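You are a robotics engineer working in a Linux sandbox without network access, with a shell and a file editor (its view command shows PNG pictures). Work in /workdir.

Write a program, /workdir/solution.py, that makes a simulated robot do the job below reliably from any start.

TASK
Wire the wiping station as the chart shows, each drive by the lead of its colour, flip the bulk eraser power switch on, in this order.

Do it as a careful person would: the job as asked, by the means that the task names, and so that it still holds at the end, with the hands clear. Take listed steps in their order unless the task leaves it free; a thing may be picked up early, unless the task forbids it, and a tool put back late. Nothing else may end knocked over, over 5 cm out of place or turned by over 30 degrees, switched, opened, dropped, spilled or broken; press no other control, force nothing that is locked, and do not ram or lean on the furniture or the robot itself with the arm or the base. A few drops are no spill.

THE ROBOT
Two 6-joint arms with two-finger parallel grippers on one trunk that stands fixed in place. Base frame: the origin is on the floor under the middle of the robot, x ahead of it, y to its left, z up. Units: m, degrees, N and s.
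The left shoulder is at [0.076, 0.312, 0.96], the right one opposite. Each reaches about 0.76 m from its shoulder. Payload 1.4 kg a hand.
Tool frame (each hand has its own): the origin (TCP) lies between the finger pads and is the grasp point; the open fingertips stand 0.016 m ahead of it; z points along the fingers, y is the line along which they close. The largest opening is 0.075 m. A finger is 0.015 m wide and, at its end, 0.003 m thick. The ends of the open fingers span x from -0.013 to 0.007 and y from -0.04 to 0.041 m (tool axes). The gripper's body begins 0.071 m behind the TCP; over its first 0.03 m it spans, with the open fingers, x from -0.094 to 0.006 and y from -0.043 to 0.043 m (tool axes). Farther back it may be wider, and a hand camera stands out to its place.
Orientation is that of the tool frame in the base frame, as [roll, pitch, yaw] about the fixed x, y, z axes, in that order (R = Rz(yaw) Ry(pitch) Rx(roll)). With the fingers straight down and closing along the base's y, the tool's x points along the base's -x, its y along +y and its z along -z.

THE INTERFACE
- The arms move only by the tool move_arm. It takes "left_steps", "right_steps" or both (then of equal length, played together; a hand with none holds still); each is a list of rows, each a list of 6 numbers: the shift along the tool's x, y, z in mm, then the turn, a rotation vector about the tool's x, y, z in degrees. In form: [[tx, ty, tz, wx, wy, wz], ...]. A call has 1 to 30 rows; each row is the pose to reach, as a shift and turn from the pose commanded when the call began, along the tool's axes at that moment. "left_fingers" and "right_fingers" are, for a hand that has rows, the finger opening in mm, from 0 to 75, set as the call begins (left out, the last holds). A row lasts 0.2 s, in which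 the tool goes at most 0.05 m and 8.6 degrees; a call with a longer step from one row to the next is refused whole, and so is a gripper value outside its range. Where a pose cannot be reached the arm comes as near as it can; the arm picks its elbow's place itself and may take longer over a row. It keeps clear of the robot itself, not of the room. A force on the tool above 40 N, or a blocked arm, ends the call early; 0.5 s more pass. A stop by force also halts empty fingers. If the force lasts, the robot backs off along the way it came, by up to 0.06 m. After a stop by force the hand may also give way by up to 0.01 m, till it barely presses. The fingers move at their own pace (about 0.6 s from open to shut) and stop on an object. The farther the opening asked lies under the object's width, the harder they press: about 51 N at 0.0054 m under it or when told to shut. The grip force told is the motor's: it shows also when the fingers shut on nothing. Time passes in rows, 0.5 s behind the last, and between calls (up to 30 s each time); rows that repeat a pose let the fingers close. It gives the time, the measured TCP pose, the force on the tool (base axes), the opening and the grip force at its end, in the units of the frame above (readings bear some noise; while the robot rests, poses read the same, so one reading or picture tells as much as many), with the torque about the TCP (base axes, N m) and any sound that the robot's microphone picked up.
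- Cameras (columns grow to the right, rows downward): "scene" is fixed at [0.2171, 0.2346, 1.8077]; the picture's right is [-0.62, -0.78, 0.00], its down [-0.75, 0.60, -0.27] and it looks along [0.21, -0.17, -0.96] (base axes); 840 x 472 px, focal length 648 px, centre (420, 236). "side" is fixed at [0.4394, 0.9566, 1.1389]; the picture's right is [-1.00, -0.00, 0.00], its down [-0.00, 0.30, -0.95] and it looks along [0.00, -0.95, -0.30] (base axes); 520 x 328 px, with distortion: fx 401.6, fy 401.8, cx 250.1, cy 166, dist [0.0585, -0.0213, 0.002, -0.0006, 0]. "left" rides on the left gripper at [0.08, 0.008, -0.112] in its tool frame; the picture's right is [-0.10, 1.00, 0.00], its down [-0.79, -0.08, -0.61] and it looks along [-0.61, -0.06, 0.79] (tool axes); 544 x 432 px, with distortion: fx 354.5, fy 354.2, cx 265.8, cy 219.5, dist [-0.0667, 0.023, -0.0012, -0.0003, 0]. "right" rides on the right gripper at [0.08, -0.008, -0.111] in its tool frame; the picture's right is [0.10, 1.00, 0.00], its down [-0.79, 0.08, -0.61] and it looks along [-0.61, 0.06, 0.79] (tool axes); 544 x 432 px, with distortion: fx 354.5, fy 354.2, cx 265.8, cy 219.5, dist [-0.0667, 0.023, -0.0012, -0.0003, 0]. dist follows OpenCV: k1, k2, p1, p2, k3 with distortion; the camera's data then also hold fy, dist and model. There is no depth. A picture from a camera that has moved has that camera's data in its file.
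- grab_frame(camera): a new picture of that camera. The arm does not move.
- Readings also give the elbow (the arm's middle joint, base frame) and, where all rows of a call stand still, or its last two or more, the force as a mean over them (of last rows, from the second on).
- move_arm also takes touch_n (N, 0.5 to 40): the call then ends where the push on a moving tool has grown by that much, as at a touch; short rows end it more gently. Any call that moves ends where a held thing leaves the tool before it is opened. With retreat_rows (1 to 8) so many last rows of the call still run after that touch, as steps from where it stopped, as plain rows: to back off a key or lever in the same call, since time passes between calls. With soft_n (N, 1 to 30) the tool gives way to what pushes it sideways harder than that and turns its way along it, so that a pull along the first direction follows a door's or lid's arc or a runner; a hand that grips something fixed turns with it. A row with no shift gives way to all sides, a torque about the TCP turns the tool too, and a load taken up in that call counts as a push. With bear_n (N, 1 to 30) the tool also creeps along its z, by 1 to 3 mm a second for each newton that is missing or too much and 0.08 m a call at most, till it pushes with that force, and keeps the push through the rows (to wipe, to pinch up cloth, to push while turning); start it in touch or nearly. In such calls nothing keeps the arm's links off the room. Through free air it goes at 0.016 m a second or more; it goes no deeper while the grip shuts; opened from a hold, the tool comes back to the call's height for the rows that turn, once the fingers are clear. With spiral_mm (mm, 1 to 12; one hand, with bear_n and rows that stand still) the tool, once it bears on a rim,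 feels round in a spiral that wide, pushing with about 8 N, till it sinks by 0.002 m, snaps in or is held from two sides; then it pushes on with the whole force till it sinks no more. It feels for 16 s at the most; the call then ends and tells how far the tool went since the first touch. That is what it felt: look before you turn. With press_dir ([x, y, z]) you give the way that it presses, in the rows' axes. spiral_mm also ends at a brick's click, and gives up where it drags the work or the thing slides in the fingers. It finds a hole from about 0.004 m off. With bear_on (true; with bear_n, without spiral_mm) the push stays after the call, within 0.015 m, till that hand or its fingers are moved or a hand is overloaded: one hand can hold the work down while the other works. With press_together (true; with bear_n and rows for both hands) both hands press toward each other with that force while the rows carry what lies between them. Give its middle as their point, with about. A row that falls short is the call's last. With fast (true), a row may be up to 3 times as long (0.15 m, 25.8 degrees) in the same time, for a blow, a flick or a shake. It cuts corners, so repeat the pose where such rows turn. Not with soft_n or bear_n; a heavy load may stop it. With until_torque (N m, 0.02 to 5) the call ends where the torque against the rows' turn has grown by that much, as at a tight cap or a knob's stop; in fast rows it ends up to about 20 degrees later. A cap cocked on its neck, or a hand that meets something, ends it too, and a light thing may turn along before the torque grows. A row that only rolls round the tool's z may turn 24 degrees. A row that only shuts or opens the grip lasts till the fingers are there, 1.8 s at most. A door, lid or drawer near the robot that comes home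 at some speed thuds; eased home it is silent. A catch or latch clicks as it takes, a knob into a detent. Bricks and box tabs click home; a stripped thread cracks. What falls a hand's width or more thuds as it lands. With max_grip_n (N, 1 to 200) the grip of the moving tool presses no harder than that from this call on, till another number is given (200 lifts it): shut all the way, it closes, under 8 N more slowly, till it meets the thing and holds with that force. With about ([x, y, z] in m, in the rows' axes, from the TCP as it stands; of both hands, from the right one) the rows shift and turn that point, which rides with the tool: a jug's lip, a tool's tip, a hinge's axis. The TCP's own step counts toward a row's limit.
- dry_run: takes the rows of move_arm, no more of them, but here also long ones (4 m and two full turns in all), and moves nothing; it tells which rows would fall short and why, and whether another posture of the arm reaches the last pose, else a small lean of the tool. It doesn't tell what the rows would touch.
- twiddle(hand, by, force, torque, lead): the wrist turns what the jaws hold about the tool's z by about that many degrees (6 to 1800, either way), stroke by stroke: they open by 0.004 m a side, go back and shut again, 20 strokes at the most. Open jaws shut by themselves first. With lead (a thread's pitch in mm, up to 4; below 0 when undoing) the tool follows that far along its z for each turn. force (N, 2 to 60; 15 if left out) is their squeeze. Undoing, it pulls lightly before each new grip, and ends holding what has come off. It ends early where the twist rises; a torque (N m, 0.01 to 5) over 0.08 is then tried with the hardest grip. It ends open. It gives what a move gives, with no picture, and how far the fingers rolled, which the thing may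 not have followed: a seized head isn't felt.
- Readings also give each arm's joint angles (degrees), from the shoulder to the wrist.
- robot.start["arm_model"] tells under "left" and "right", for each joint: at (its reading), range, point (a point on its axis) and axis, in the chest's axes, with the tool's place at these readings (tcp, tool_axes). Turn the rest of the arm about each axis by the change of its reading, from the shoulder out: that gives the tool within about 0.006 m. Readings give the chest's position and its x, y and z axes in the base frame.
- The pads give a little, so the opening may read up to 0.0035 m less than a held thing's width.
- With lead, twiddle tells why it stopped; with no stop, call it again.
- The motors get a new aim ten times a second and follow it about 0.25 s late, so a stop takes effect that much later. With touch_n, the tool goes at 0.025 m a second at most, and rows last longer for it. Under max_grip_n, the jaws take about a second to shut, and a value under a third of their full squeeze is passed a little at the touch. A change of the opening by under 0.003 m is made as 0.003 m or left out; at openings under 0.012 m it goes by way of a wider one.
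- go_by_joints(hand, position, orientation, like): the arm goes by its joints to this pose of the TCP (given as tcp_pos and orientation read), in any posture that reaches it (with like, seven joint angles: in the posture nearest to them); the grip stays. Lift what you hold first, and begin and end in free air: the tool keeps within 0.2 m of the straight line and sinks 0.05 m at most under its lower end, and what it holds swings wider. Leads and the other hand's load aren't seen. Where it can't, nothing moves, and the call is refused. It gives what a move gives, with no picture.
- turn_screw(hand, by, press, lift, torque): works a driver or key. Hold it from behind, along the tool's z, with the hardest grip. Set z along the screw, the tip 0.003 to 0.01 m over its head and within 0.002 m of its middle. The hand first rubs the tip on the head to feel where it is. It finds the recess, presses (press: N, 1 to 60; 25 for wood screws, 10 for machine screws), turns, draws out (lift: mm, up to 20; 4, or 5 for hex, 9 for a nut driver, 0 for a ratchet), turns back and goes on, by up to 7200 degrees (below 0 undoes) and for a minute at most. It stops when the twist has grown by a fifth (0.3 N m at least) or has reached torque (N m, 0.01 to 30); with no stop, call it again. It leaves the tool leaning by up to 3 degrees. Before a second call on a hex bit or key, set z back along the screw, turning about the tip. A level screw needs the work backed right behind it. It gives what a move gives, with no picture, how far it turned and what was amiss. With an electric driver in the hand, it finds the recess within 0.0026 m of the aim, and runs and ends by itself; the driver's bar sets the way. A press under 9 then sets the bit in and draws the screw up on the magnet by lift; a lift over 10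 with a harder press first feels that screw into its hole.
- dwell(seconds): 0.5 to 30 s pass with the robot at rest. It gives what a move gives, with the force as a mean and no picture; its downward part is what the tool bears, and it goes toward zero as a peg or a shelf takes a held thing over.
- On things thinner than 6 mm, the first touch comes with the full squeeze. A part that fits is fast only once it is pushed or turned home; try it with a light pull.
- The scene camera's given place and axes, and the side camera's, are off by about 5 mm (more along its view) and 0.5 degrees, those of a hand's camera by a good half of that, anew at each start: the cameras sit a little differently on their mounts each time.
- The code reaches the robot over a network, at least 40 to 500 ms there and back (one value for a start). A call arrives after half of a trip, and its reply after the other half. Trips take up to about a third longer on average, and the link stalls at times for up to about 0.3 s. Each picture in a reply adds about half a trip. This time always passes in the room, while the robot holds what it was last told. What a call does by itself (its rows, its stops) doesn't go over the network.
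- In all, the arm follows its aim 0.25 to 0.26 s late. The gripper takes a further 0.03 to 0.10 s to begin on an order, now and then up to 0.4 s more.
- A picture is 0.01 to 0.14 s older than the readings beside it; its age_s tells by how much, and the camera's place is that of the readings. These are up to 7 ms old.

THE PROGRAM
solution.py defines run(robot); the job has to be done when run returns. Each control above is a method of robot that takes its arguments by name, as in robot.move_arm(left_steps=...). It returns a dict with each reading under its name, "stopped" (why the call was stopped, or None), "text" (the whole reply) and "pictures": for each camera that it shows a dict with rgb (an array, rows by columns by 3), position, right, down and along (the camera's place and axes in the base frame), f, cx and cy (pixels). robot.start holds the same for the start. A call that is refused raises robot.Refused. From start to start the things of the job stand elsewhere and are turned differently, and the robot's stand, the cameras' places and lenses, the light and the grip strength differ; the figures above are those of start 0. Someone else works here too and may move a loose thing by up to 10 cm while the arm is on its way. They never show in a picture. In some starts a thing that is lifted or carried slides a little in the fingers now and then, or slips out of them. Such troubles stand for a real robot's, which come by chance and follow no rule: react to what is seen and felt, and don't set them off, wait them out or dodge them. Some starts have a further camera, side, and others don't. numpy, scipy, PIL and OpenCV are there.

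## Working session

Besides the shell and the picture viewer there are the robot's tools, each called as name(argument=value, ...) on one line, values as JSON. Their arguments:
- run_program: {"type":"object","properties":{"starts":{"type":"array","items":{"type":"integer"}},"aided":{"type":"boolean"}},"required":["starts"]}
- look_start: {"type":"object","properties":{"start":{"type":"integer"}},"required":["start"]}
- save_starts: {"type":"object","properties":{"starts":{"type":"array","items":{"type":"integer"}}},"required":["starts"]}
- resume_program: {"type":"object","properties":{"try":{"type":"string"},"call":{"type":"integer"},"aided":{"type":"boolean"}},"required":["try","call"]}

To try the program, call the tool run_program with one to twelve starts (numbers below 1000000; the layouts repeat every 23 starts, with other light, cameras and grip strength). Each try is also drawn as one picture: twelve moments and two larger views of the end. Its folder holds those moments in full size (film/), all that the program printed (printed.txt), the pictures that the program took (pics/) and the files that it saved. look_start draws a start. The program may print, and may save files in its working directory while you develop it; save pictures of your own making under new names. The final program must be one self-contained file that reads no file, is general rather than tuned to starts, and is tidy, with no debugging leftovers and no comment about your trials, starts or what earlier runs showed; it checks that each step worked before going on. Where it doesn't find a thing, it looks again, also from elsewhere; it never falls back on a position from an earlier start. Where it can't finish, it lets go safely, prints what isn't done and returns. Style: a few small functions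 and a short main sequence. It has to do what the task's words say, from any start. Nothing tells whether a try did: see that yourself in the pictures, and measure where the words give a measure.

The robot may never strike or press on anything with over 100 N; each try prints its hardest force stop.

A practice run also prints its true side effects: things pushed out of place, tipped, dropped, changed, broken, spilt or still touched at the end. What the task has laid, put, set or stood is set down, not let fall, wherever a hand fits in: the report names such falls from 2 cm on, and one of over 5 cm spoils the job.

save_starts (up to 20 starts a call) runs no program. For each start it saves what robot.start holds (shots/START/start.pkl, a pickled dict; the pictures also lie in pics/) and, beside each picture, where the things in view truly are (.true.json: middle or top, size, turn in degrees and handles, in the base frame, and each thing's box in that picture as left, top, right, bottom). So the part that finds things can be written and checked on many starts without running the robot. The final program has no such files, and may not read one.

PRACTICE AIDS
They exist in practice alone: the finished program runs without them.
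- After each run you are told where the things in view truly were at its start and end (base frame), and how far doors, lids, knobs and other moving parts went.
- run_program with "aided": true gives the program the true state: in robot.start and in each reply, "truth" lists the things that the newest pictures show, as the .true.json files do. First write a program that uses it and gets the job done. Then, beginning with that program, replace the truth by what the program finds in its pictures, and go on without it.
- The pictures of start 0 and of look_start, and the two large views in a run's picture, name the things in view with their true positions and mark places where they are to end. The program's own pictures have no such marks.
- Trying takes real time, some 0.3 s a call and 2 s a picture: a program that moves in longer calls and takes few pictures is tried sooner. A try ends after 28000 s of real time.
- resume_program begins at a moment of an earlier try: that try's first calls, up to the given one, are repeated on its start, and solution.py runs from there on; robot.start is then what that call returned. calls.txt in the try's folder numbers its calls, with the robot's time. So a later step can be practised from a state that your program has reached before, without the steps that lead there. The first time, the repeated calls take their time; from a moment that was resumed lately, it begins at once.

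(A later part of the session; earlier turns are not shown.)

```bash
cd /workdir; wc -l core.py vis.py station.py leads.py plug.py chart.py job.py; cat job.py | head -420
```

```text
  163 core.py
  139 vis.py
   79 station.py
  108 leads.py
   57 plug.py
   32 chart.py
  593 job.py
 1171 total
from plug import *
from leads import *
from chart import *

GRIP = np.array([-0.0038, 0, 0.0117])
LEAN = 54
HANG = np.array([0.395, 0.03, 0.875])
SEARCH = np.array([[0, 0.04, 0], [0, -0.04, 0], [0, 0, 0.04], [0, 0, -0.03]])
PATIENCE = 2400


def heading_of(T):
    return np.degrees(np.arctan2(-T[0, 1], T[1, 1]))


def lean_of(T):
    return np.degrees(np.arctan2(norm(T[:2, 2]), -T[2, 2]))


def grasp(point, heading, back=0.0, rise=0.0, lean=LEAN):
    """The tool's pose for holding an upright plug at this point, or back from there and above."""
    return tool(point + rot(0, 0, heading) @ [-back, 0, rise], heading, lean) @ frame(-GRIP)


HELD = inv(grasp(np.zeros(3), 0))


class Lost(Exception):
    """A hand has lost its end of the lead, or has to take it anew."""

    def __init__(self, side):
        self.side = side


class Arms(Rig):
    """The rig with its hand cameras, calibrated on the fingers, and with what the hands hold."""

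    def __init__(self, robot):
        self.state, self.mount, self.error, self.holds = robot.start, {}, {}, {}
        for side in SIDES:
            picture = robot.start["pictures"][side]
            self.mount[side] = inv(self.pose(side)) @ placed(picture)
            view = View(picture, self.mount[side])
            view.free[330:] = 0
            seen, _ = fit(view, fingers(self.width(side)), view.hand, [0.003, 0.003, 0.004, 0.3, 0.3, 0.3], (25, 8, 3))
            self.error[side] = inv(view.hand) @ seen
        super().__init__(robot)

    def play(self, paths, fingers=None):
        for side in fingers or {}:
            self.holds.pop(side, None)
        done = super().play(paths, fingers)
        for side, thing in list(self.holds.items()):
            if self.width(side) < {"cable": 0.0003, "plug": 0.013}[thing]:
                print("SLIPPED", side, thing, self.width(side))  #D
                del self.holds[side]
                raise Lost(side)
        return done

    def wait(self, seconds):
        self.state = self.robot.dwell(seconds=seconds)

    def lag(self, side):
        """How far the hand is held above its aim."""
        return self.pose(side)[2, 3] - self.aimed(side)[2, 3]

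    def look(self, side):
        picture = self.robot.grab_frame(camera=side)["pictures"][side]
        return View(picture, self.mount[side], self.error[side], self.width(side))

    def look_past_fingers(self, side, T):
        """One view from T, put together from a picture with shut and one with open fingers."""
        self.play({side: self.path(side, [T]) + [joints(side, T)] * 2}, {side: 0})
        shut = self.look(side)
        self.grip(side, 75)
        view = self.look(side)
        both, fill = shut.free * view.free > 0, shut.free > view.free
        view.rgb[fill], view.free[fill] = shut.rgb[fill] * view.rgb[both].mean(0) / shut.rgb[both].mean(0), 1
        return view

    def together(self, poses, speed=0.3):
        """Moves both arms through their poses in the same time."""
        paths = {side: np.array(self.path(side, poses[side], speed)) for side in poses}
        count = max(map(len, paths.values()))
        for side, path in paths.items():
            rows, times = np.r_[[self.aim[side]], path], np.linspace(0, len(path), count + 1)[1:]
            paths[side] = list(np.array([np.interp(times, range(len(rows)), q) for q in rows.T]).T)
        return self.play(paths)


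def home(side):
    return tool([0.3, 0.28 * SIGN[side], 1.04], 0, 30)


def leave_start(arms):
    """Brings both hands home, over whatever stands beside the table."""
    ways = {side: [home(side)] for side in SIDES}
    for side in SIDES:
        y = arms.pose(side)[1, 3]
        if abs(y) > 0.5:
            ways[side][:0] = tool([0.25, y, 1.13], 15 * SIGN[side], 55), up(home(side), 0.06)
    arms.together(ways, 0.4)


class Station:
    """The rack's pose as each arm reads it, the hub's pose beside it, what goes where, and what is plugged in."""

    def __init__(self):
        self.rack, self.hub, self.drives, self.ports, self.seated = {}, None, None, None, set()

    def survey(self, arms, side):
        for point in ((0.37, 0.04, 0.96), (0.35, 0.08, 0.97), (0.38, 0, 0.95), (0.36, 0.04, 1.0)):
            view = arms.look_past_fingers(side, tool(point, 0, 22))
            rack, order, quality = find_rack(view)
            hub, digits = find_hub(view, rack)
            print("survey", side, rack[:3, 3], turn_of(rack), order, quality, hub[:3, 3], turn_of(hub), digits)  #D
            if quality > 0.7 and digits >= 5:
                self.rack[side], self.hub, self.drives = rack, inv(rack) @ hub, order
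                break
        for y, yaw in np.array([(0.05, 0), (0.15, -10)]) * SIGN[side]:
            if not self.ports:
                self.ports = read_chart(arms.look_past_fingers(side, tool([0.43, y, 1.07], yaw, 40)))
                print("chart", self.ports)  #D
        arms.move(side, home(side))

    def table(self, side):
        return (self.rack[side] @ self.hub)[2, 3] - 0.029

    def socket(self, side, colour, end):
        if end == "drive":
            return self.rack[side] @ frame(DRIVES[self.drives.index(colour)])
        return self.rack[side] @ self.hub @ frame(PORTS[self.ports.index(colour)])

    def refit(self, side, view, end):
        """Corrects the arm's reading of the station from a close view of the drives, and of the hub's digits."""
        rack, quality = fit(view, rack_parts(self.drives), self.rack[side], [0.008] * 3 + [2] * 3, (40, 20, 8, 3))
        self.dbg = round(quality, 2)  #D
        if quality > 0.5:
            self.rack[side] = rack
        if end == "hub":
            spread = np.array([0.001, 0.0003, 0.002, 0.15, 0.15, 0.15]) if quality > 0.5 else [0.003] * 3 + [0.3] * 3
            self.rack[side] = fit_digits(view, self.rack[side] @ self.hub, spread)[0] @ inv(self.hub)


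def touch_table(arms, side, T):
    """Lowers the fingertips to T and on until the table holds them back, and gives its height."""
    give = T[2, 3] - forward(side, pushing(side, T, FINGERTIP, [0, 0, -8]))[2, 3]
    for depth in (0.008, 0.018, 0.028):
        arms.move(side, up(T, -give - depth), speed=0.1)
        if arms.lag(side) > 0.85 * give + 0.001:
            break
    return min(at(arms.pose(side), [[0.006, 0, 0.016], [-0.007, 0, 0.016]])[:, 2])


def pinch(arms, side, plan):
    """Takes a lead by its cable and lifts it a little."""
    opening, trim = float(np.clip(2000 * plan.room - 18, 14, 36)), np.zeros(3)
    arms.move(side, up(plan.pose, 0.07), fingers=75)
    view = arms.look(side)
    T = aim_pinch(view, plan)
    for attempt in range(3):
        if T is None:
            break
        arms.move(side, frame(trim) @ up(T, 0.03), fingers=opening, settle=plan.room < 0.02)
        height, now = touch_table(arms, side, frame(trim) @ T), arms.pose(side)
        T = aim_pinch(view, plan._replace(pose=up(T, height - at(T, FINGERTIP)[2])))
        if T is None:
            break
        off = at(inv(now), T[:3, 3])
        print("  touch", round(height, 4), "off", off, opening)  #D
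        if abs(off[1]) * 1000 > max(opening / 2 - 7, 3) and attempt < 2:
            trim += now[:3, 1] * off[1] * [0.8, 0.8, 0]
            arms.move(side, up(now, 0.02))
            continue
        arms.play({side: [joints(side, up(arms.aimed(side), -0.004))] * 3}, {side: 0})
        arms.move(side, up(now, 0.06), speed=0.15)
        print("  pinched", arms.width(side))  #D
        if 0.0003 < arms.width(side) < 0.0045:
            arms.holds[side] = "cable"
            return True
        arms.move(side, up(now, 0.01))
        arms.grip(side, opening)
        break
    arms.move(side, up(plan.pose, 0.07))
    return False


def lay_down(arms, side, station):
    """Lays what a hand may still hold on the table at its side."""
    print("LAY DOWN", side)  #D
    arms.holds.pop(side, None)
    s, now = SIGN[side], arms.aimed(side)
    high = tool([0.43, 0.04 + 0.33 * s, min(now[2, 3], 1.08)], 0, np.interp(now[2, 3], (0.85, 1.08), (10, 50)))
    arms.move(side, high, tool([0.44, 0.04 + 0.24 * s, station.table(side) + 0.03], 0, 20), speed=0.2)
    arms.grip(side, 40)
    arms.move(side, up(arms.aimed(side), 0.1), home(side))


def pick_lead(arms, station, colours, sides):
    """Looks over the table until a hand has pinched one of these leads behind a plug; gives the hand and the pinch."""
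    for x, y in ((0.49, 0.35), (0.42, 0.2), (0.55, 0.33)):
        for side in list(sides):
            s = SIGN[side]
            for attempt in range(4):
                view = arms.look_past_fingers(side, tool([x, 0.04 + y * s, 0.93], -90 * s, -8))
                middle = [x + 0.03, 0.04 + (y - 0.12) * s, station.table(side) + 0.003]
                plan = plan_pinch(side, view, middle, colours, station.rack[side], station.rack[side] @ station.hub)
                if not plan:
                    sides.reverse()
                    break
                print("plan", side, plan.colour, plan.pose[:3, 3], plan.way, round(plan.room, 3), np.round(plan_pinch.dbg[:3], 1))  #D
                if pinch(arms, side, plan):
                    if plan.way:
                        return side, plan
                    lay_down(arms, side, station)
                arms.move(side, tool([0.45, 0.04 + y * s, 0.93], 0, 0))
            arms.move(side, home(side))
    return None, None


def find_hanging(view, colour, guess, far):
    """A hanging plug within far of the guess; the surer the guess, the less its tilt is doubted."""
    ray = (guess[:3, 3] - view.eye[:3, 3]) * [1, 1, 0]
    ray /= norm(ray)
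    rolls = np.degrees(np.cross([0, 0, 1], guess[:3, 2]) @ ray) + np.array([-6, 0, 6] if far < 0.03 else [-14, -7, 0, 7, 14])
    turns = [rot(ray * roll) @ rot(0, 0, yaw) for roll in rolls for yaw in range(0, 180, 30)]
    return find_plug(view, colour, frame(guess[:3, 3]), far, turns, [0.008] * 3 + [5, 5, 15])


def find_held(views):
    """The pose in the hand of a plug that the fingers have centred: its blank face and its tip show how high it sits."""
    grid = sheet((-0.0044, -0.036), (0.0045, 0.026), 0.0002)[..., [2, 0, 1]] + EDGE * [1, 0, 0]
    shades = [np.sqrt(sample(view.rgb, view.pixels(at(view.hand @ HELD, grid)))).mean(0) for view in views]
    edges = np.exp(np.mean([np.log(norm(gaussian_filter1d(shade, 1, 0, 1), axis=1) + 0.01) for shade in shades], 0)) ** 0.5
    near = maximum_filter1d(edges, 7)
    score = lambda k: near[k] + near[k + 42] + 0.5 * near[k + 162] - 4 * edges[k + 58:k + 150].mean() - edges[k + 7:k + 35].mean()
    end = max(range(8, 140), key=score)
    end += edges[end - 6:end + 7].argmax() - 6
    return HELD @ frame([0, 0, grid[0, end, 2] - EDGE[2]])


def watching(point, heading, near=False):
    return grasp(point, heading, *((0.04, 0.06) if near else (0.09, 0.09)), 45)


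def facing(side, plug):
    """The heading, of the two, at which this hand takes the plug by its narrow sides."""
    return (heading_of(plug) + 55 * SIGN[side] + 90) % 180 - 90 - 55 * SIGN[side]


def present(arms, side, plug):
    """Turns and shifts the other hand if this one cannot take the plug that hangs from it; gives the plug's new pose."""
    other, s = OTHER[side], SIGN[side]
    moves = [frame(HANG, rot(0, 0, turn)) @ frame(-plug[:3, 3]) for turn in range(-90, 91, 5)]
    strain = lambda M: abs(facing(side, M @ plug) + 50 * s)
    move = min(moves, key=lambda M: max(strain(M), abs(heading_of(M @ arms.aimed(other)) - 45 * s)) + 0.3 * strain(M))
    if strain(np.eye(4)) < max(50, strain(move) + 12) and norm(plug[:3, 3] - HANG) < 0.055:
        return plug
    print("  present", turn_of(move), HANG - plug[:3, 3])  #D
    arms.together({other: [move @ arms.aimed(other)], side: [watching(HANG, facing(side, move @ plug))]}, 0.15)
    arms.wait(1.5)
    return move @ plug


def spot(arms, side, colour):
    """The pose of the hanging plug, once two close looks agree on it; None if it does not show."""
    plug, near, heading, search = frame(HANG), False, -60 * SIGN[side], list(SEARCH)
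    arms.move(side, watching(HANG, heading), fingers=75)
    arms.wait(1)
    for look in range(10):
        seen, quality = find_hanging(arms.look(side), colour, plug, 0.02 if near else 0.07)
        print("  hang", seen[:3, 3], round(facing(side, seen)), round(180 - lean_of(seen)), np.round(find_plug.dbg, 2), arms.robot.near(colour, seen))  #D
        if quality > 1.4:
            steady = near and norm(seen[:3, 3] - plug[:3, 3]) < 0.005 and abs(facing(side, seen) - heading) < 10
            plug = present(arms, side, seen)
            near, heading = plug is seen, facing(side, plug)
            if steady and near:
                return plug
            turn = np.linspace(heading_of(arms.aimed(side)), heading, 5)[1:]
            arms.move(side, *[watching(plug[:3, 3], h, near) for h in turn])
        elif search:
            near, plug = False, frame(plug[:3, 3] if near else HANG + rot(0, 0, heading) @ search.pop(0))
            arms.move(side, watching(plug[:3, 3], heading))
        else:
            break


def comb(arms, side, point):
    """Straightens a hanging cable: the fingers close loosely round it and slide down until they pull on its plug."""
    fork = lambda z: tool(np.r_[point[:2], HANG[2] + z], -60 * SIGN[side], 78) @ frame([0, 0, 0.02])
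    arms.move(side, fork(0.08), fingers=75, speed=0.2)
    arms.look(OTHER[side])  #D
    arms.grip(side, 6)
    arms.look(side)  #D
    for z in (-0.005, -0.02, -0.035):
        arms.move(side, fork(z), speed=0.12)
        print("  comb", z, round(arms.lag(side), 4), round(arms.lag(OTHER[side]), 4), arms.width(side))  #D
        if arms.lag(side) > 0.01:
            break
    arms.look(side), arms.robot.grab_frame(camera="scene")  #D
    arms.move(side, fork(0.04), speed=0.12)
    arms.grip(side, 75)
    arms.look(OTHER[side])  #D


def catch(arms, side, colour):
    """Takes the plug that hangs from the other hand."""
    for attempt in range(5):
        plug, width = spot(arms, side, colour), 0
        point = HANG if plug is None else plug[:3, 3]
        if plug is not None and lean_of(plug) > 164 - 3 * attempt:
            arms.move(side, grasp(point, facing(side, plug), -0.004, 0.003, LEAN + 2), fingers=50, speed=0.2, settle=True)
            width = arms.grip(side, 0)
            view = arms.look(side)  #D
            print("CAUGHT", width, round((inv(HELD) @ find_held([view]))[2, 3] * 1000, 1), arms.robot.near(colour, view.hand @ HELD))  #D
            if 0.0156 < width < 0.0165 + 0.0001 * attempt:
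                arms.holds[side] = "plug"
                return True
            arms.grip(side, 60)
            arms.move(side, watching(point, facing(side, plug), True), fingers=75)
        if not 0.015 < width < 0.02:
            comb(arms, side, point)
    return False


def raised(side):
    """The pose in which the other end of a lead, held by a plug, hangs ready."""
    return grasp(HANG + [0.003, 0.035 * SIGN[side], 0.285], -70 * SIGN[side])


def ready(side):
    return grasp(HANG + [0.02, 0.09 * SIGN[side], 0.14], -30 * SIGN[side])


def hand_over(arms, side, plan):
    """From a pinched cable to the far plug in the other hand, with the near plug hanging from it."""
    other, s = OTHER[side], SIGN[side]
    place = lambda x, y, z, yaw, lean: tool(HANG + [x, y * s, z], yaw * s, lean)
    arms.move(side, tool([0.45, arms.aimed(side)[1, 3], 0.95], 0.6 * heading_of(plan.pose), 15), speed=0.3)
    top = 0.305 - plan.way
    arms.together({side: [place(0.01, 0.24, top, -10, 50), place(-0.035, 0.035, top, -50, 60)], other: [watching(HANG, 60 * s)]}, 0.25)
    if not catch(arms, other, plan.colour):
        return False
    arms.together({side: [place(0, 0.11, 0.15, -60, 60), place(-0.008, 0.012, plan.way + 0.005, -60, 78)],
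                   other: [place(0, -0.08, 0.13, 70, 54), raised(other)]}, 0.2)
    comb(arms, side, HANG)
    return True


class Plugging:
    """A held plug at its socket. Places are those of its tip, in the socket's axes."""

    def __init__(self, arms, side, station, colour, end):
        self.arms, self.side, self.station, self.target = arms, side, station, (colour, end)
        self.held, self.socket = HELD, station.socket(side, colour, end)
        self.trim, self.depths = np.zeros(3), []

    def pose(self, place, tilt=0):
        return self.socket @ frame(place, rot(0, tilt, 0)) @ frame(-TIP) @ inv(self.held)

    def place(self):
        return at(inv(self.socket) @ self.arms.pose(self.side) @ self.held, TIP)

    def row(self, place, force, going=(0, 0, 0), tilt=0):
        """Joint aims for exerting a force at a place, with what the joints' friction takes when the tip is on its way."""
        T = self.pose(place, tilt)
        way = joints(self.side, self.pose(place + 0.001 * np.array(going), tilt)) - joints(self.side, T)
        return pushing(self.side, T, at(self.held, TIP), self.socket[:3, :3] @ force) + FRICTION * np.tanh(way / 0.03)

    def look(self):
        view = self.arms.look(self.side)
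        self.station.refit(self.side, view, self.target[1])
        self.seen = inv(self.station.socket(self.side, *self.target)) @ view.hand
        print("  ", *self.target, self.arms.robot.tag, "q", self.station.dbg, "miss", (self.miss() * 1000).round(1), turn_of(self.seen @ self.held).round(1), self.arms.heard, self.arms.robot.near(self.target[0], view.hand @ self.held))  #D
        return view

    def miss(self):
        return at(self.seen @ self.held, TIP)

    def approach(self, *places):
        """Looks at the socket from these places, and gives the views."""
        views = []
        for place in places:
            self.arms.move(self.side, self.pose(place), speed=0.25)
            views.append(self.look())
            self.socket = self.station.socket(self.side, *self.target)
        return views

    def gauge(self, aside):
        views = self.approach((-0.04, 8 * aside, 0.035 + 8 * aside), (0.004, 0, 0.016 + 5 * aside))
        self.held = self.gauged = find_held(views)
        self.depths = []
        print("   held", (inv(HELD) @ self.held)[2, 3] * 1000, self.arms.width(self.side))  #D

    def land(self, place):
        """Sets the tip down. That it stands on the top tells how far ahead in the fingers the plug is."""
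        aim = place + self.trim
        hover = self.arms.path(self.side, [self.pose(aim + [0, 0, 0.006])], 0.15)
        self.arms.play({self.side: hover + shake(hover[-1]) + [self.row(aim, [0, 0, -f], (0, 0, -1)) for f in (0, 2, 4, 4)]})
        before = at(self.held, TIP)
        view = self.look()
        edge = at(self.gauged, EDGE)
        ray = (edge - at(inv(view.hand), view.eye[:3, 3])) * [1, 0, 1]
        self.depths.append(np.clip(-at(self.seen, edge)[2] / (self.seen[2, :3] @ ray), -0.04, 0.06))
        self.held = frame(ray * np.median(self.depths + [max(self.depths)])) @ self.gauged
        self.landed = aim + self.seen[:3, :3] @ (at(self.held, TIP) - before)
        self.trim = self.trim + (place - self.miss() + self.landed - aim) * [1, 1, 0] * (0.9 if len(self.depths) == 1 else 0.6)
        print("      depths", np.round(self.depths, 3) * 150, "miss", (self.miss() * 1000).round(1))  #D

    def draw_back(self):
        """Drags the tip over the socket's mouth and presses."""
        x = self.miss()[0]
        rows = [self.row(self.landed - [way, 0, 0], [-3.6, 0, -4], (-1, 0, 0)) for way in np.linspace(0, x + 0.007, 8)]
        presses = ((0.005, 7), (0.002, 10), (0, 10), (0, 10), (0, 4))
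        self.arms.play({self.side: rows + [self.row(self.landed - [x + way, 0, 0], [0, 0, -f], (0, 0, -1)) for way, f in presses]})
        self.look()

    def enter(self, aside):
        """Sets the plug down behind the socket and draws it back until it drops in."""
        self.gauge(aside)
```

```bash
cd /workdir; sed -n 420,600p job.py; cat core.py
```

```text
        self.gauge(aside)
        for attempt in range(4):
            self.land(np.array([0.005, aside, 0]))
            x, y, z = self.miss()
            if z > -0.0017 and abs(y - aside) < 0.0012 and 0 < x < 0.01:
                self.draw_back()
            if self.miss()[2] < -0.0017:
                return True
        return False

    def grip_higher(self):
        """Moves the fingers up the entered plug, so that their tips do not hold it off the socket."""
        arms, side, now = self.arms, self.side, self.arms.pose(self.side)
        arms.play({side: [joints(side, now)]}, {side: 26})
        arms.move(side, up(now, 0.007), settle=True)
        self.held = inv(arms.pose(side)) @ now @ self.held
        arms.grip(side, 0)
        arms.holds[side] = "plug"

    def seat(self):
        """Pushes the entered plug home, rocking it, until it snaps in."""
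        steps = ((0.5, 0), (1, 0), (1, 0), (1, 4), (1, 4), (1, -4), (1, -4), (0.5, 0), (0, 0), (0, 0))
        for force in (17, 22, 26, 28):
            if "snap" in self.arms.heard or self.miss()[2] > -0.0015:
                break
            if force == 26 and self.miss()[2] < -0.004 and (inv(HELD) @ self.held)[2, 3] > 0:
                self.grip_higher()
            place = self.place() - [0, 0, 0.002]
            self.arms.play({self.side: [self.row(place, [0, 0, -share * force], tilt=tilt) for share, tilt in steps]})
            print("SEAT", force, self.arms.heard)  #D
            self.look()
        return "snap" in self.arms.heard

    def pull_out(self):
        """Draws the plug out of the socket; False if it is fast."""
        for force in (8, 18, 27):
            place = self.place()
            steps = ((0, 0.5), (0, 1), (0, 1), (0, 1), (0.01, 0.5), (0.025, 0))
            self.arms.play({self.side: [self.row(place + [0, 0, z], [0, 0, share * force]) for z, share in steps]})
            print("PULL", force, self.place() - place, self.arms.heard)  #D
            if self.place()[2] > place[2] + 0.014:
                return True
        self.arms.move(self.side, self.pose(place))
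        return False

    def leave(self):
        self.arms.play({self.side: [joints(self.side, self.arms.pose(self.side))]}, {self.side: 32})
        self.arms.move(self.side, self.pose((-0.035, 0, 0.002)), self.pose((-0.08, 0, 0.035)), home(self.side), speed=0.3)


def plug_in(arms, side, station, colour, end):
    """Puts the held plug into its socket and lets go of it."""
    plug, arms.heard = Plugging(arms, side, station, colour, end), ""
    for aside in (0, 0.0007, -0.0007):
        if plug.enter(aside) and (plug.seat() or not plug.pull_out()):
            station.seated.add((colour, end))
            return plug.leave()
    raise Lost(side)


def unplug(arms, side, station, colour):
    """Takes a lead's plug out of its drive again."""
    print("UNPLUG", side, colour)  #D
    plug = Plugging(arms, side, station, colour, "drive")
    arms.move(side, plug.pose((-0.08, 0, 0.035)), fingers=36)
    plug.approach((-0.04, 0, 0.015), (-0.025, 0, 0))
    arms.move(side, plug.pose((0.002, 0, -0.006)), speed=0.15, settle=True)
    if 0.015 < arms.grip(side, 0) < 0.0175 and plug.pull_out():
        arms.holds[side] = "plug"
        station.seated.remove((colour, "drive"))
    else:
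        plug.leave()


def drive_hand(station, colour):
    """The hand that takes a lead's end to its drive, so that both ends are in easy reach."""
    reach = lambda side, end: slack(side, station.socket(side, colour, end) @ frame([0, 0, 0.03]) @ inv(HELD))
    return max(SIDES, key=lambda side: min(reach(side, "drive"), reach(OTHER[side], "hub")))


def connect(arms, station, colour):
    """With one plug in each hand: the drive's end first, then the hub's."""
    side = drive_hand(station, colour)
    other, s = OTHER[side], SIGN[side]
    drive, port = station.socket(side, colour, "drive")[:3, 3], station.socket(other, colour, "hub")[:3, 3]
    arms.together({side: [ready(side), grasp(drive + [-0.08, 0, 0.11], 0)],
                   other: [ready(other), grasp(drive + [-0.08, -0.17 * s, 0.14], 30 * s, lean=40)]}, 0.25)
    plug_in(arms, side, station, colour, "drive")
    arms.move(other, grasp(port + [-0.07, 0, 0.13], 0), speed=0.25)
    plug_in(arms, other, station, colour, "hub")


def hang_again(arms, station, colour, side):
    """Lets this hand's end of the lead hang from the other hand once more; False if that hand has no plug."""
    other = OTHER[side]
    print("HANG AGAIN", side, arms.holds)  #D
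    if side not in arms.holds:
        arms.grip(side, 40)
    if (colour, "drive") in station.seated:
        arms.move(side, up(arms.aimed(side), 0.04), ready(side))
        unplug(arms, other, station, colour)
    if arms.holds.get(other) != "plug":
        return False
    arms.together({k: [up(arms.aimed(k), 0.04), ready(k)] for k in SIDES}, 0.2)
    arms.together({other: [raised(other)], side: [grasp(HANG, -60 * SIGN[side], 0, 0.02) if side in arms.holds else watching(HANG, -60 * SIGN[side])]}, 0.2)
    arms.grip(side, 75)
    comb(arms, side, HANG)
    return True


def wire(arms, station, side, plan):
    """From a pinched lead to both its ends in their sockets; where that fails, the lead is laid on the table again."""
    for attempt in range(4):
        try:
            hanging = hang_again(arms, station, plan.colour, side) if attempt else hand_over(arms, side, plan)
            if not (hanging and catch(arms, side, plan.colour)):
                break
            arms.robot.check("both", arms, station, plan.colour, side)  #D
            return connect(arms, station, plan.colour)
        except Lost as lost:
            side = lost.side
    let_go(arms, station)


def let_go(arms, station):
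    """Frees both hands, of which the last lays down what it holds."""
    order, arms.holds = sorted(SIDES, key=lambda side: (side in arms.holds, arms.width(side) < 0.02)), {}
    arms.grip(order[0], 60)
    arms.move(order[0], arms.aimed(order[0]) @ frame([0, 0, -0.05]), home(order[0]))
    lay_down(arms, order[1], station)


def switch_on(arms, station):
    """Pushes the lever away from the robot, and looks whether it leans that way."""
    side = "right"
    hub = lambda: station.rack[side] @ station.hub
    aim = lambda x, z=0.007: hub() @ tool(SWITCH + [x, 0, z], 0, 50) @ frame(-FINGERTIP)
    for force in (12, 18, 26):
        arms.move(side, aim(-0.06, 0.1), aim(-0.04, 0.02), fingers=0)
        station.refit(side, arms.look(side), "hub")
        arms.move(side, aim(-0.022), settle=True)
        arms.heard = ""  #D
        push = lambda share: pushing(side, aim(-0.008), FINGERTIP, hub()[:3, :3] @ [share * force, 0, -0.2 * share * force])
        arms.play({side: [push(share) for share in (0, 0.25, 0.5, 0.75, 1, 1, 1, 0.5, 0)]})
        arms.look(side)  #D
        arms.move(side, aim(-0.04, 0.025), aim(-0.06, 0.1))
        view = arms.look_past_fingers(side, tool([0.37, 0, 0.97], 0, 22))
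        station.refit(side, view, "hub")
        print("SWITCH", force, arms.heard, station.dbg, switch_lean(view, hub()))  #D
        if switch_lean(view, hub()) > 0:
            break
    arms.move(side, home(side))
    return switch_lean(view, hub()) > 0


def run(robot):
    arms, station, sides = Arms(robot), Station(), list(SIDES)
    sides = sides[::robot.first]  #D
    leave_start(arms)
    for side in SIDES:
        station.survey(arms, side)
    if len(station.rack) < 2 or not station.ports:
        return print("Nothing done: the station or its chart was not found.")
    todo = lambda: [colour for colour in station.ports if (colour, "hub") not in station.seated]
    while todo() and arms.state["t"] < PATIENCE:
        side, plan = pick_lead(arms, station, todo(), sides)
        if not plan:
            break
        wire(arms, station, side, plan)
        robot.grab_frame(camera="scene"), robot.check("done", arms, station, plan.colour, side)  #D
    if todo():
        print("Not done: the leads", ", ".join(todo()), "are not wired, and the switch is still off.")
    elif not switch_on(arms, station):
        print("Not done: all leads are wired, but the switch is still off.")
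from contextlib import suppress
import numpy as np
import cv2
from scipy.spatial.transform import Rotation

SIDES = ("left", "right")
SIGN = {"left": 1, "right": -1}
OTHER = {"left": "right", "right": "left"}
TABLE = 0.74


def rot(*degrees):
    return Rotation.from_rotvec(np.ravel(degrees), degrees=True).as_matrix()


def turn_of(R):
    return Rotation.from_matrix(R[:3, :3]).as_rotvec(degrees=True)


def frame(p=(0, 0, 0), R=np.eye(3)):
    T = np.eye(4)
    T[:3, :3], T[:3, 3] = R, p
    return T


def at(T, points):
    return np.asarray(points) @ T[:3, :3].T + T[:3, 3]


def up(T, dz):
    return frame([0, 0, dz]) @ T


inv = np.linalg.inv
norm = np.linalg.norm
DOWN = np.diag([-1.0, 1, -1])


def tool(p, yaw, lean):
    """Tool pose with the fingers leaning from straight down toward the heading yaw."""
    return frame(p, rot(0, 0, yaw) @ rot(0, -lean, 0) @ DOWN)


WRIST = np.array([-0.044, 0, -0.1663])
UPPER, FORE, NECK = 0.264, np.array([0.245, 0, 0.06]), 0.074
BEND = np.degrees(np.arctan2(FORE[2], FORE[0]))
LOW = np.array([-140, -88, BEND, -88, -88, -118])
HIGH = np.array([140, 118, 175, 88, 88, 118])
STIFFNESS = np.array([80, 80, 80, 10, 10, 10])
FRICTION = np.array([0.35, 0.7, 1.0, 1.55, 1.2, 1.35])
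STICTION = np.array([0.45, 1.1, -1.0, 1.1, 0.9, 1.2])


def base(side):
    return np.array([0.06, 0.3 * SIGN[side], 0.96])


def forward(side, q):
    fore, neck = q[1] + q[2] - 90, q[1] + q[2] + q[3] - 180
    wrist = [0.02, 0, 0] + rot(0, q[1], 0)[:, 2] * UPPER + rot(0, fore, 0) @ FORE - rot(0, neck, 0)[:, 2] * NECK
    R = Rotation.from_euler("ZYX", [q[0], neck, q[4]], degrees=True).as_matrix() @ rot(0, 0, q[5]) @ DOWN
    return frame(base(side) + rot(0, 0, q[0]) @ wrist - R @ WRIST, R)


def joints(side, T):
    """Joint angles for a tool pose; where it is too far away, those of the stretched arm."""
    wrist = at(T, WRIST) - base(side)
    pan = np.degrees(np.arctan2(wrist[1], wrist[0]))
    neck, roll, spin = Rotation.from_matrix(rot(0, 0, -pan) @ T[:3, :3] @ DOWN).as_euler("YXZ")
    out, high = np.hypot(*wrist[:2]) - 0.02 + NECK * np.sin(neck), wrist[2] + NECK * np.cos(neck)
    fore = norm(FORE)
    cos = np.clip((out ** 2 + high ** 2 - UPPER ** 2 - fore ** 2) / (2 * UPPER * fore), -1, 0.997)
    elbow = np.arccos(cos)
    lift = np.arctan2(out, high) - np.arctan2(fore * np.sin(elbow), UPPER + fore * cos)
    return np.r_[pan, np.degrees([lift, elbow, neck - lift - elbow, roll, spin]) + [0, BEND, 180 - BEND, 0, 0]]


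def slack(side, T):
    """Degrees left to the nearest joint limit."""
    q = joints(side, T)
    return np.minimum(q - LOW, HIGH - q).min()


def pushing(side, T, point, force):
    """Joint aims with which the soft arm stays at T and exerts force at a point of the tool."""
    q = joints(side, T)
    lever = [(at(forward(side, q + 0.01 * e), point) - at(T, point)) / np.radians(0.01) for e in np.eye(6)]
    return q + np.degrees(np.array(lever) @ force / STIFFNESS)


class Rig:
    """The robot, with the joint angles that each arm was last told."""

    def __init__(self, robot):
        self.robot, self.state, self.aim, self.heard = robot, robot.start, {}, ""
        for side in SIDES:
            self.anchor(side)

    def pose(self, side):
        R = Rotation.from_euler("xyz", self.state[side + "_orientation"], degrees=True).as_matrix()
        return frame(self.state[side + "_tcp_pos"], R)

    def aimed(self, side):
        return forward(side, self.aim[side])

    def width(self, side):
        return self.state[side + "_grip_width"]

    def anchor(self, side):
        """Tells the arm to be where it is, so that its aim is known."""
        self.aim[side] = joints(side, self.pose(side))
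        with suppress(self.robot.Refused):
            self.state = self.robot.go_by_joints(hand=side, position=self.state[side + "_tcp_pos"],
                                                 orientation=self.state[side + "_orientation"])

    def play(self, paths, fingers=None):
        """Runs rows of joint angles for one or both arms; False if the robot stopped early."""
        count = max(map(len, paths.values()))
        for first in range(0, count, 30):
            call = {side + "_fingers": mm for side, mm in (fingers or {}).items() if first == 0}
            for side, path in paths.items():
                part = np.clip(list(path) + [path[-1]] * count, LOW + [1, 1, 3, 1, 1, 1], HIGH - 1)[first:min(first + 30, count)]
                steps = [inv(self.aimed(side)) @ forward(side, q) for q in part]
                call[side + "_steps"] = [np.r_[S[:3, 3] * 1000, turn_of(S)].tolist() for S in steps]
                self.aim[side] = part[-1]
            try:
                self.state = self.robot.move_arm(fast=True, **call)
            except self.robot.Refused:
                self.state = dict(self.state, stopped="refused", heard=None)
            self.heard += str(self.state.get("heard") or "")
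            if self.state["stopped"] or "out of reach" in self.state["text"]:
                for side in paths:
                    self.anchor(side)
                return False
        return True

    def path(self, side, poses, speed=0.4):
        """Rows that ease through the poses at about this top speed."""
        knots = np.array([self.aim[side]] + [joints(side, T) for T in poses])
        fine = np.concatenate([np.linspace(a, b, 12, endpoint=False) for a, b in zip(knots, knots[1:])] + [knots[-1:]])
        places = [forward(side, q) for q in fine]
        steps = [max(norm(a[:3, 3] - b[:3, 3]), norm(turn_of(inv(a) @ b)) * 0.0055, 1e-6)
                 for a, b in zip(places, places[1:])]
        way = np.r_[0, np.cumsum(steps)]
        count = int(np.ceil(way[-1] / (0.2 * speed) * 1.3))
        t = np.arange(1, count + 1) / count
        done = (t - 0.3 * np.sin(2 * np.pi * t) / (2 * np.pi)) * way[-1]
        return list(np.array([np.interp(done, way, q) for q in fine.T]).T)

    def move(self, side, *poses, speed=0.4, fingers=None, settle=False):
        rows = self.path(side, poses, speed)
        if settle:
            rows += shake(rows[-1])
        return self.play({side: rows}, None if fingers is None else {side: fingers})

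    def grip(self, side, mm):
        self.play({side: [self.aim[side]]}, {side: mm})
        return self.width(side)


def shake(q):
    """A dying shake about q, which frees the joints from their stiction."""
    return [q + a * STICTION for a in (1.4, 1.4, -1.2, -1.2, 1.0, 1.0, -0.8, -0.8, 0.6, 0.6, 0)]
```

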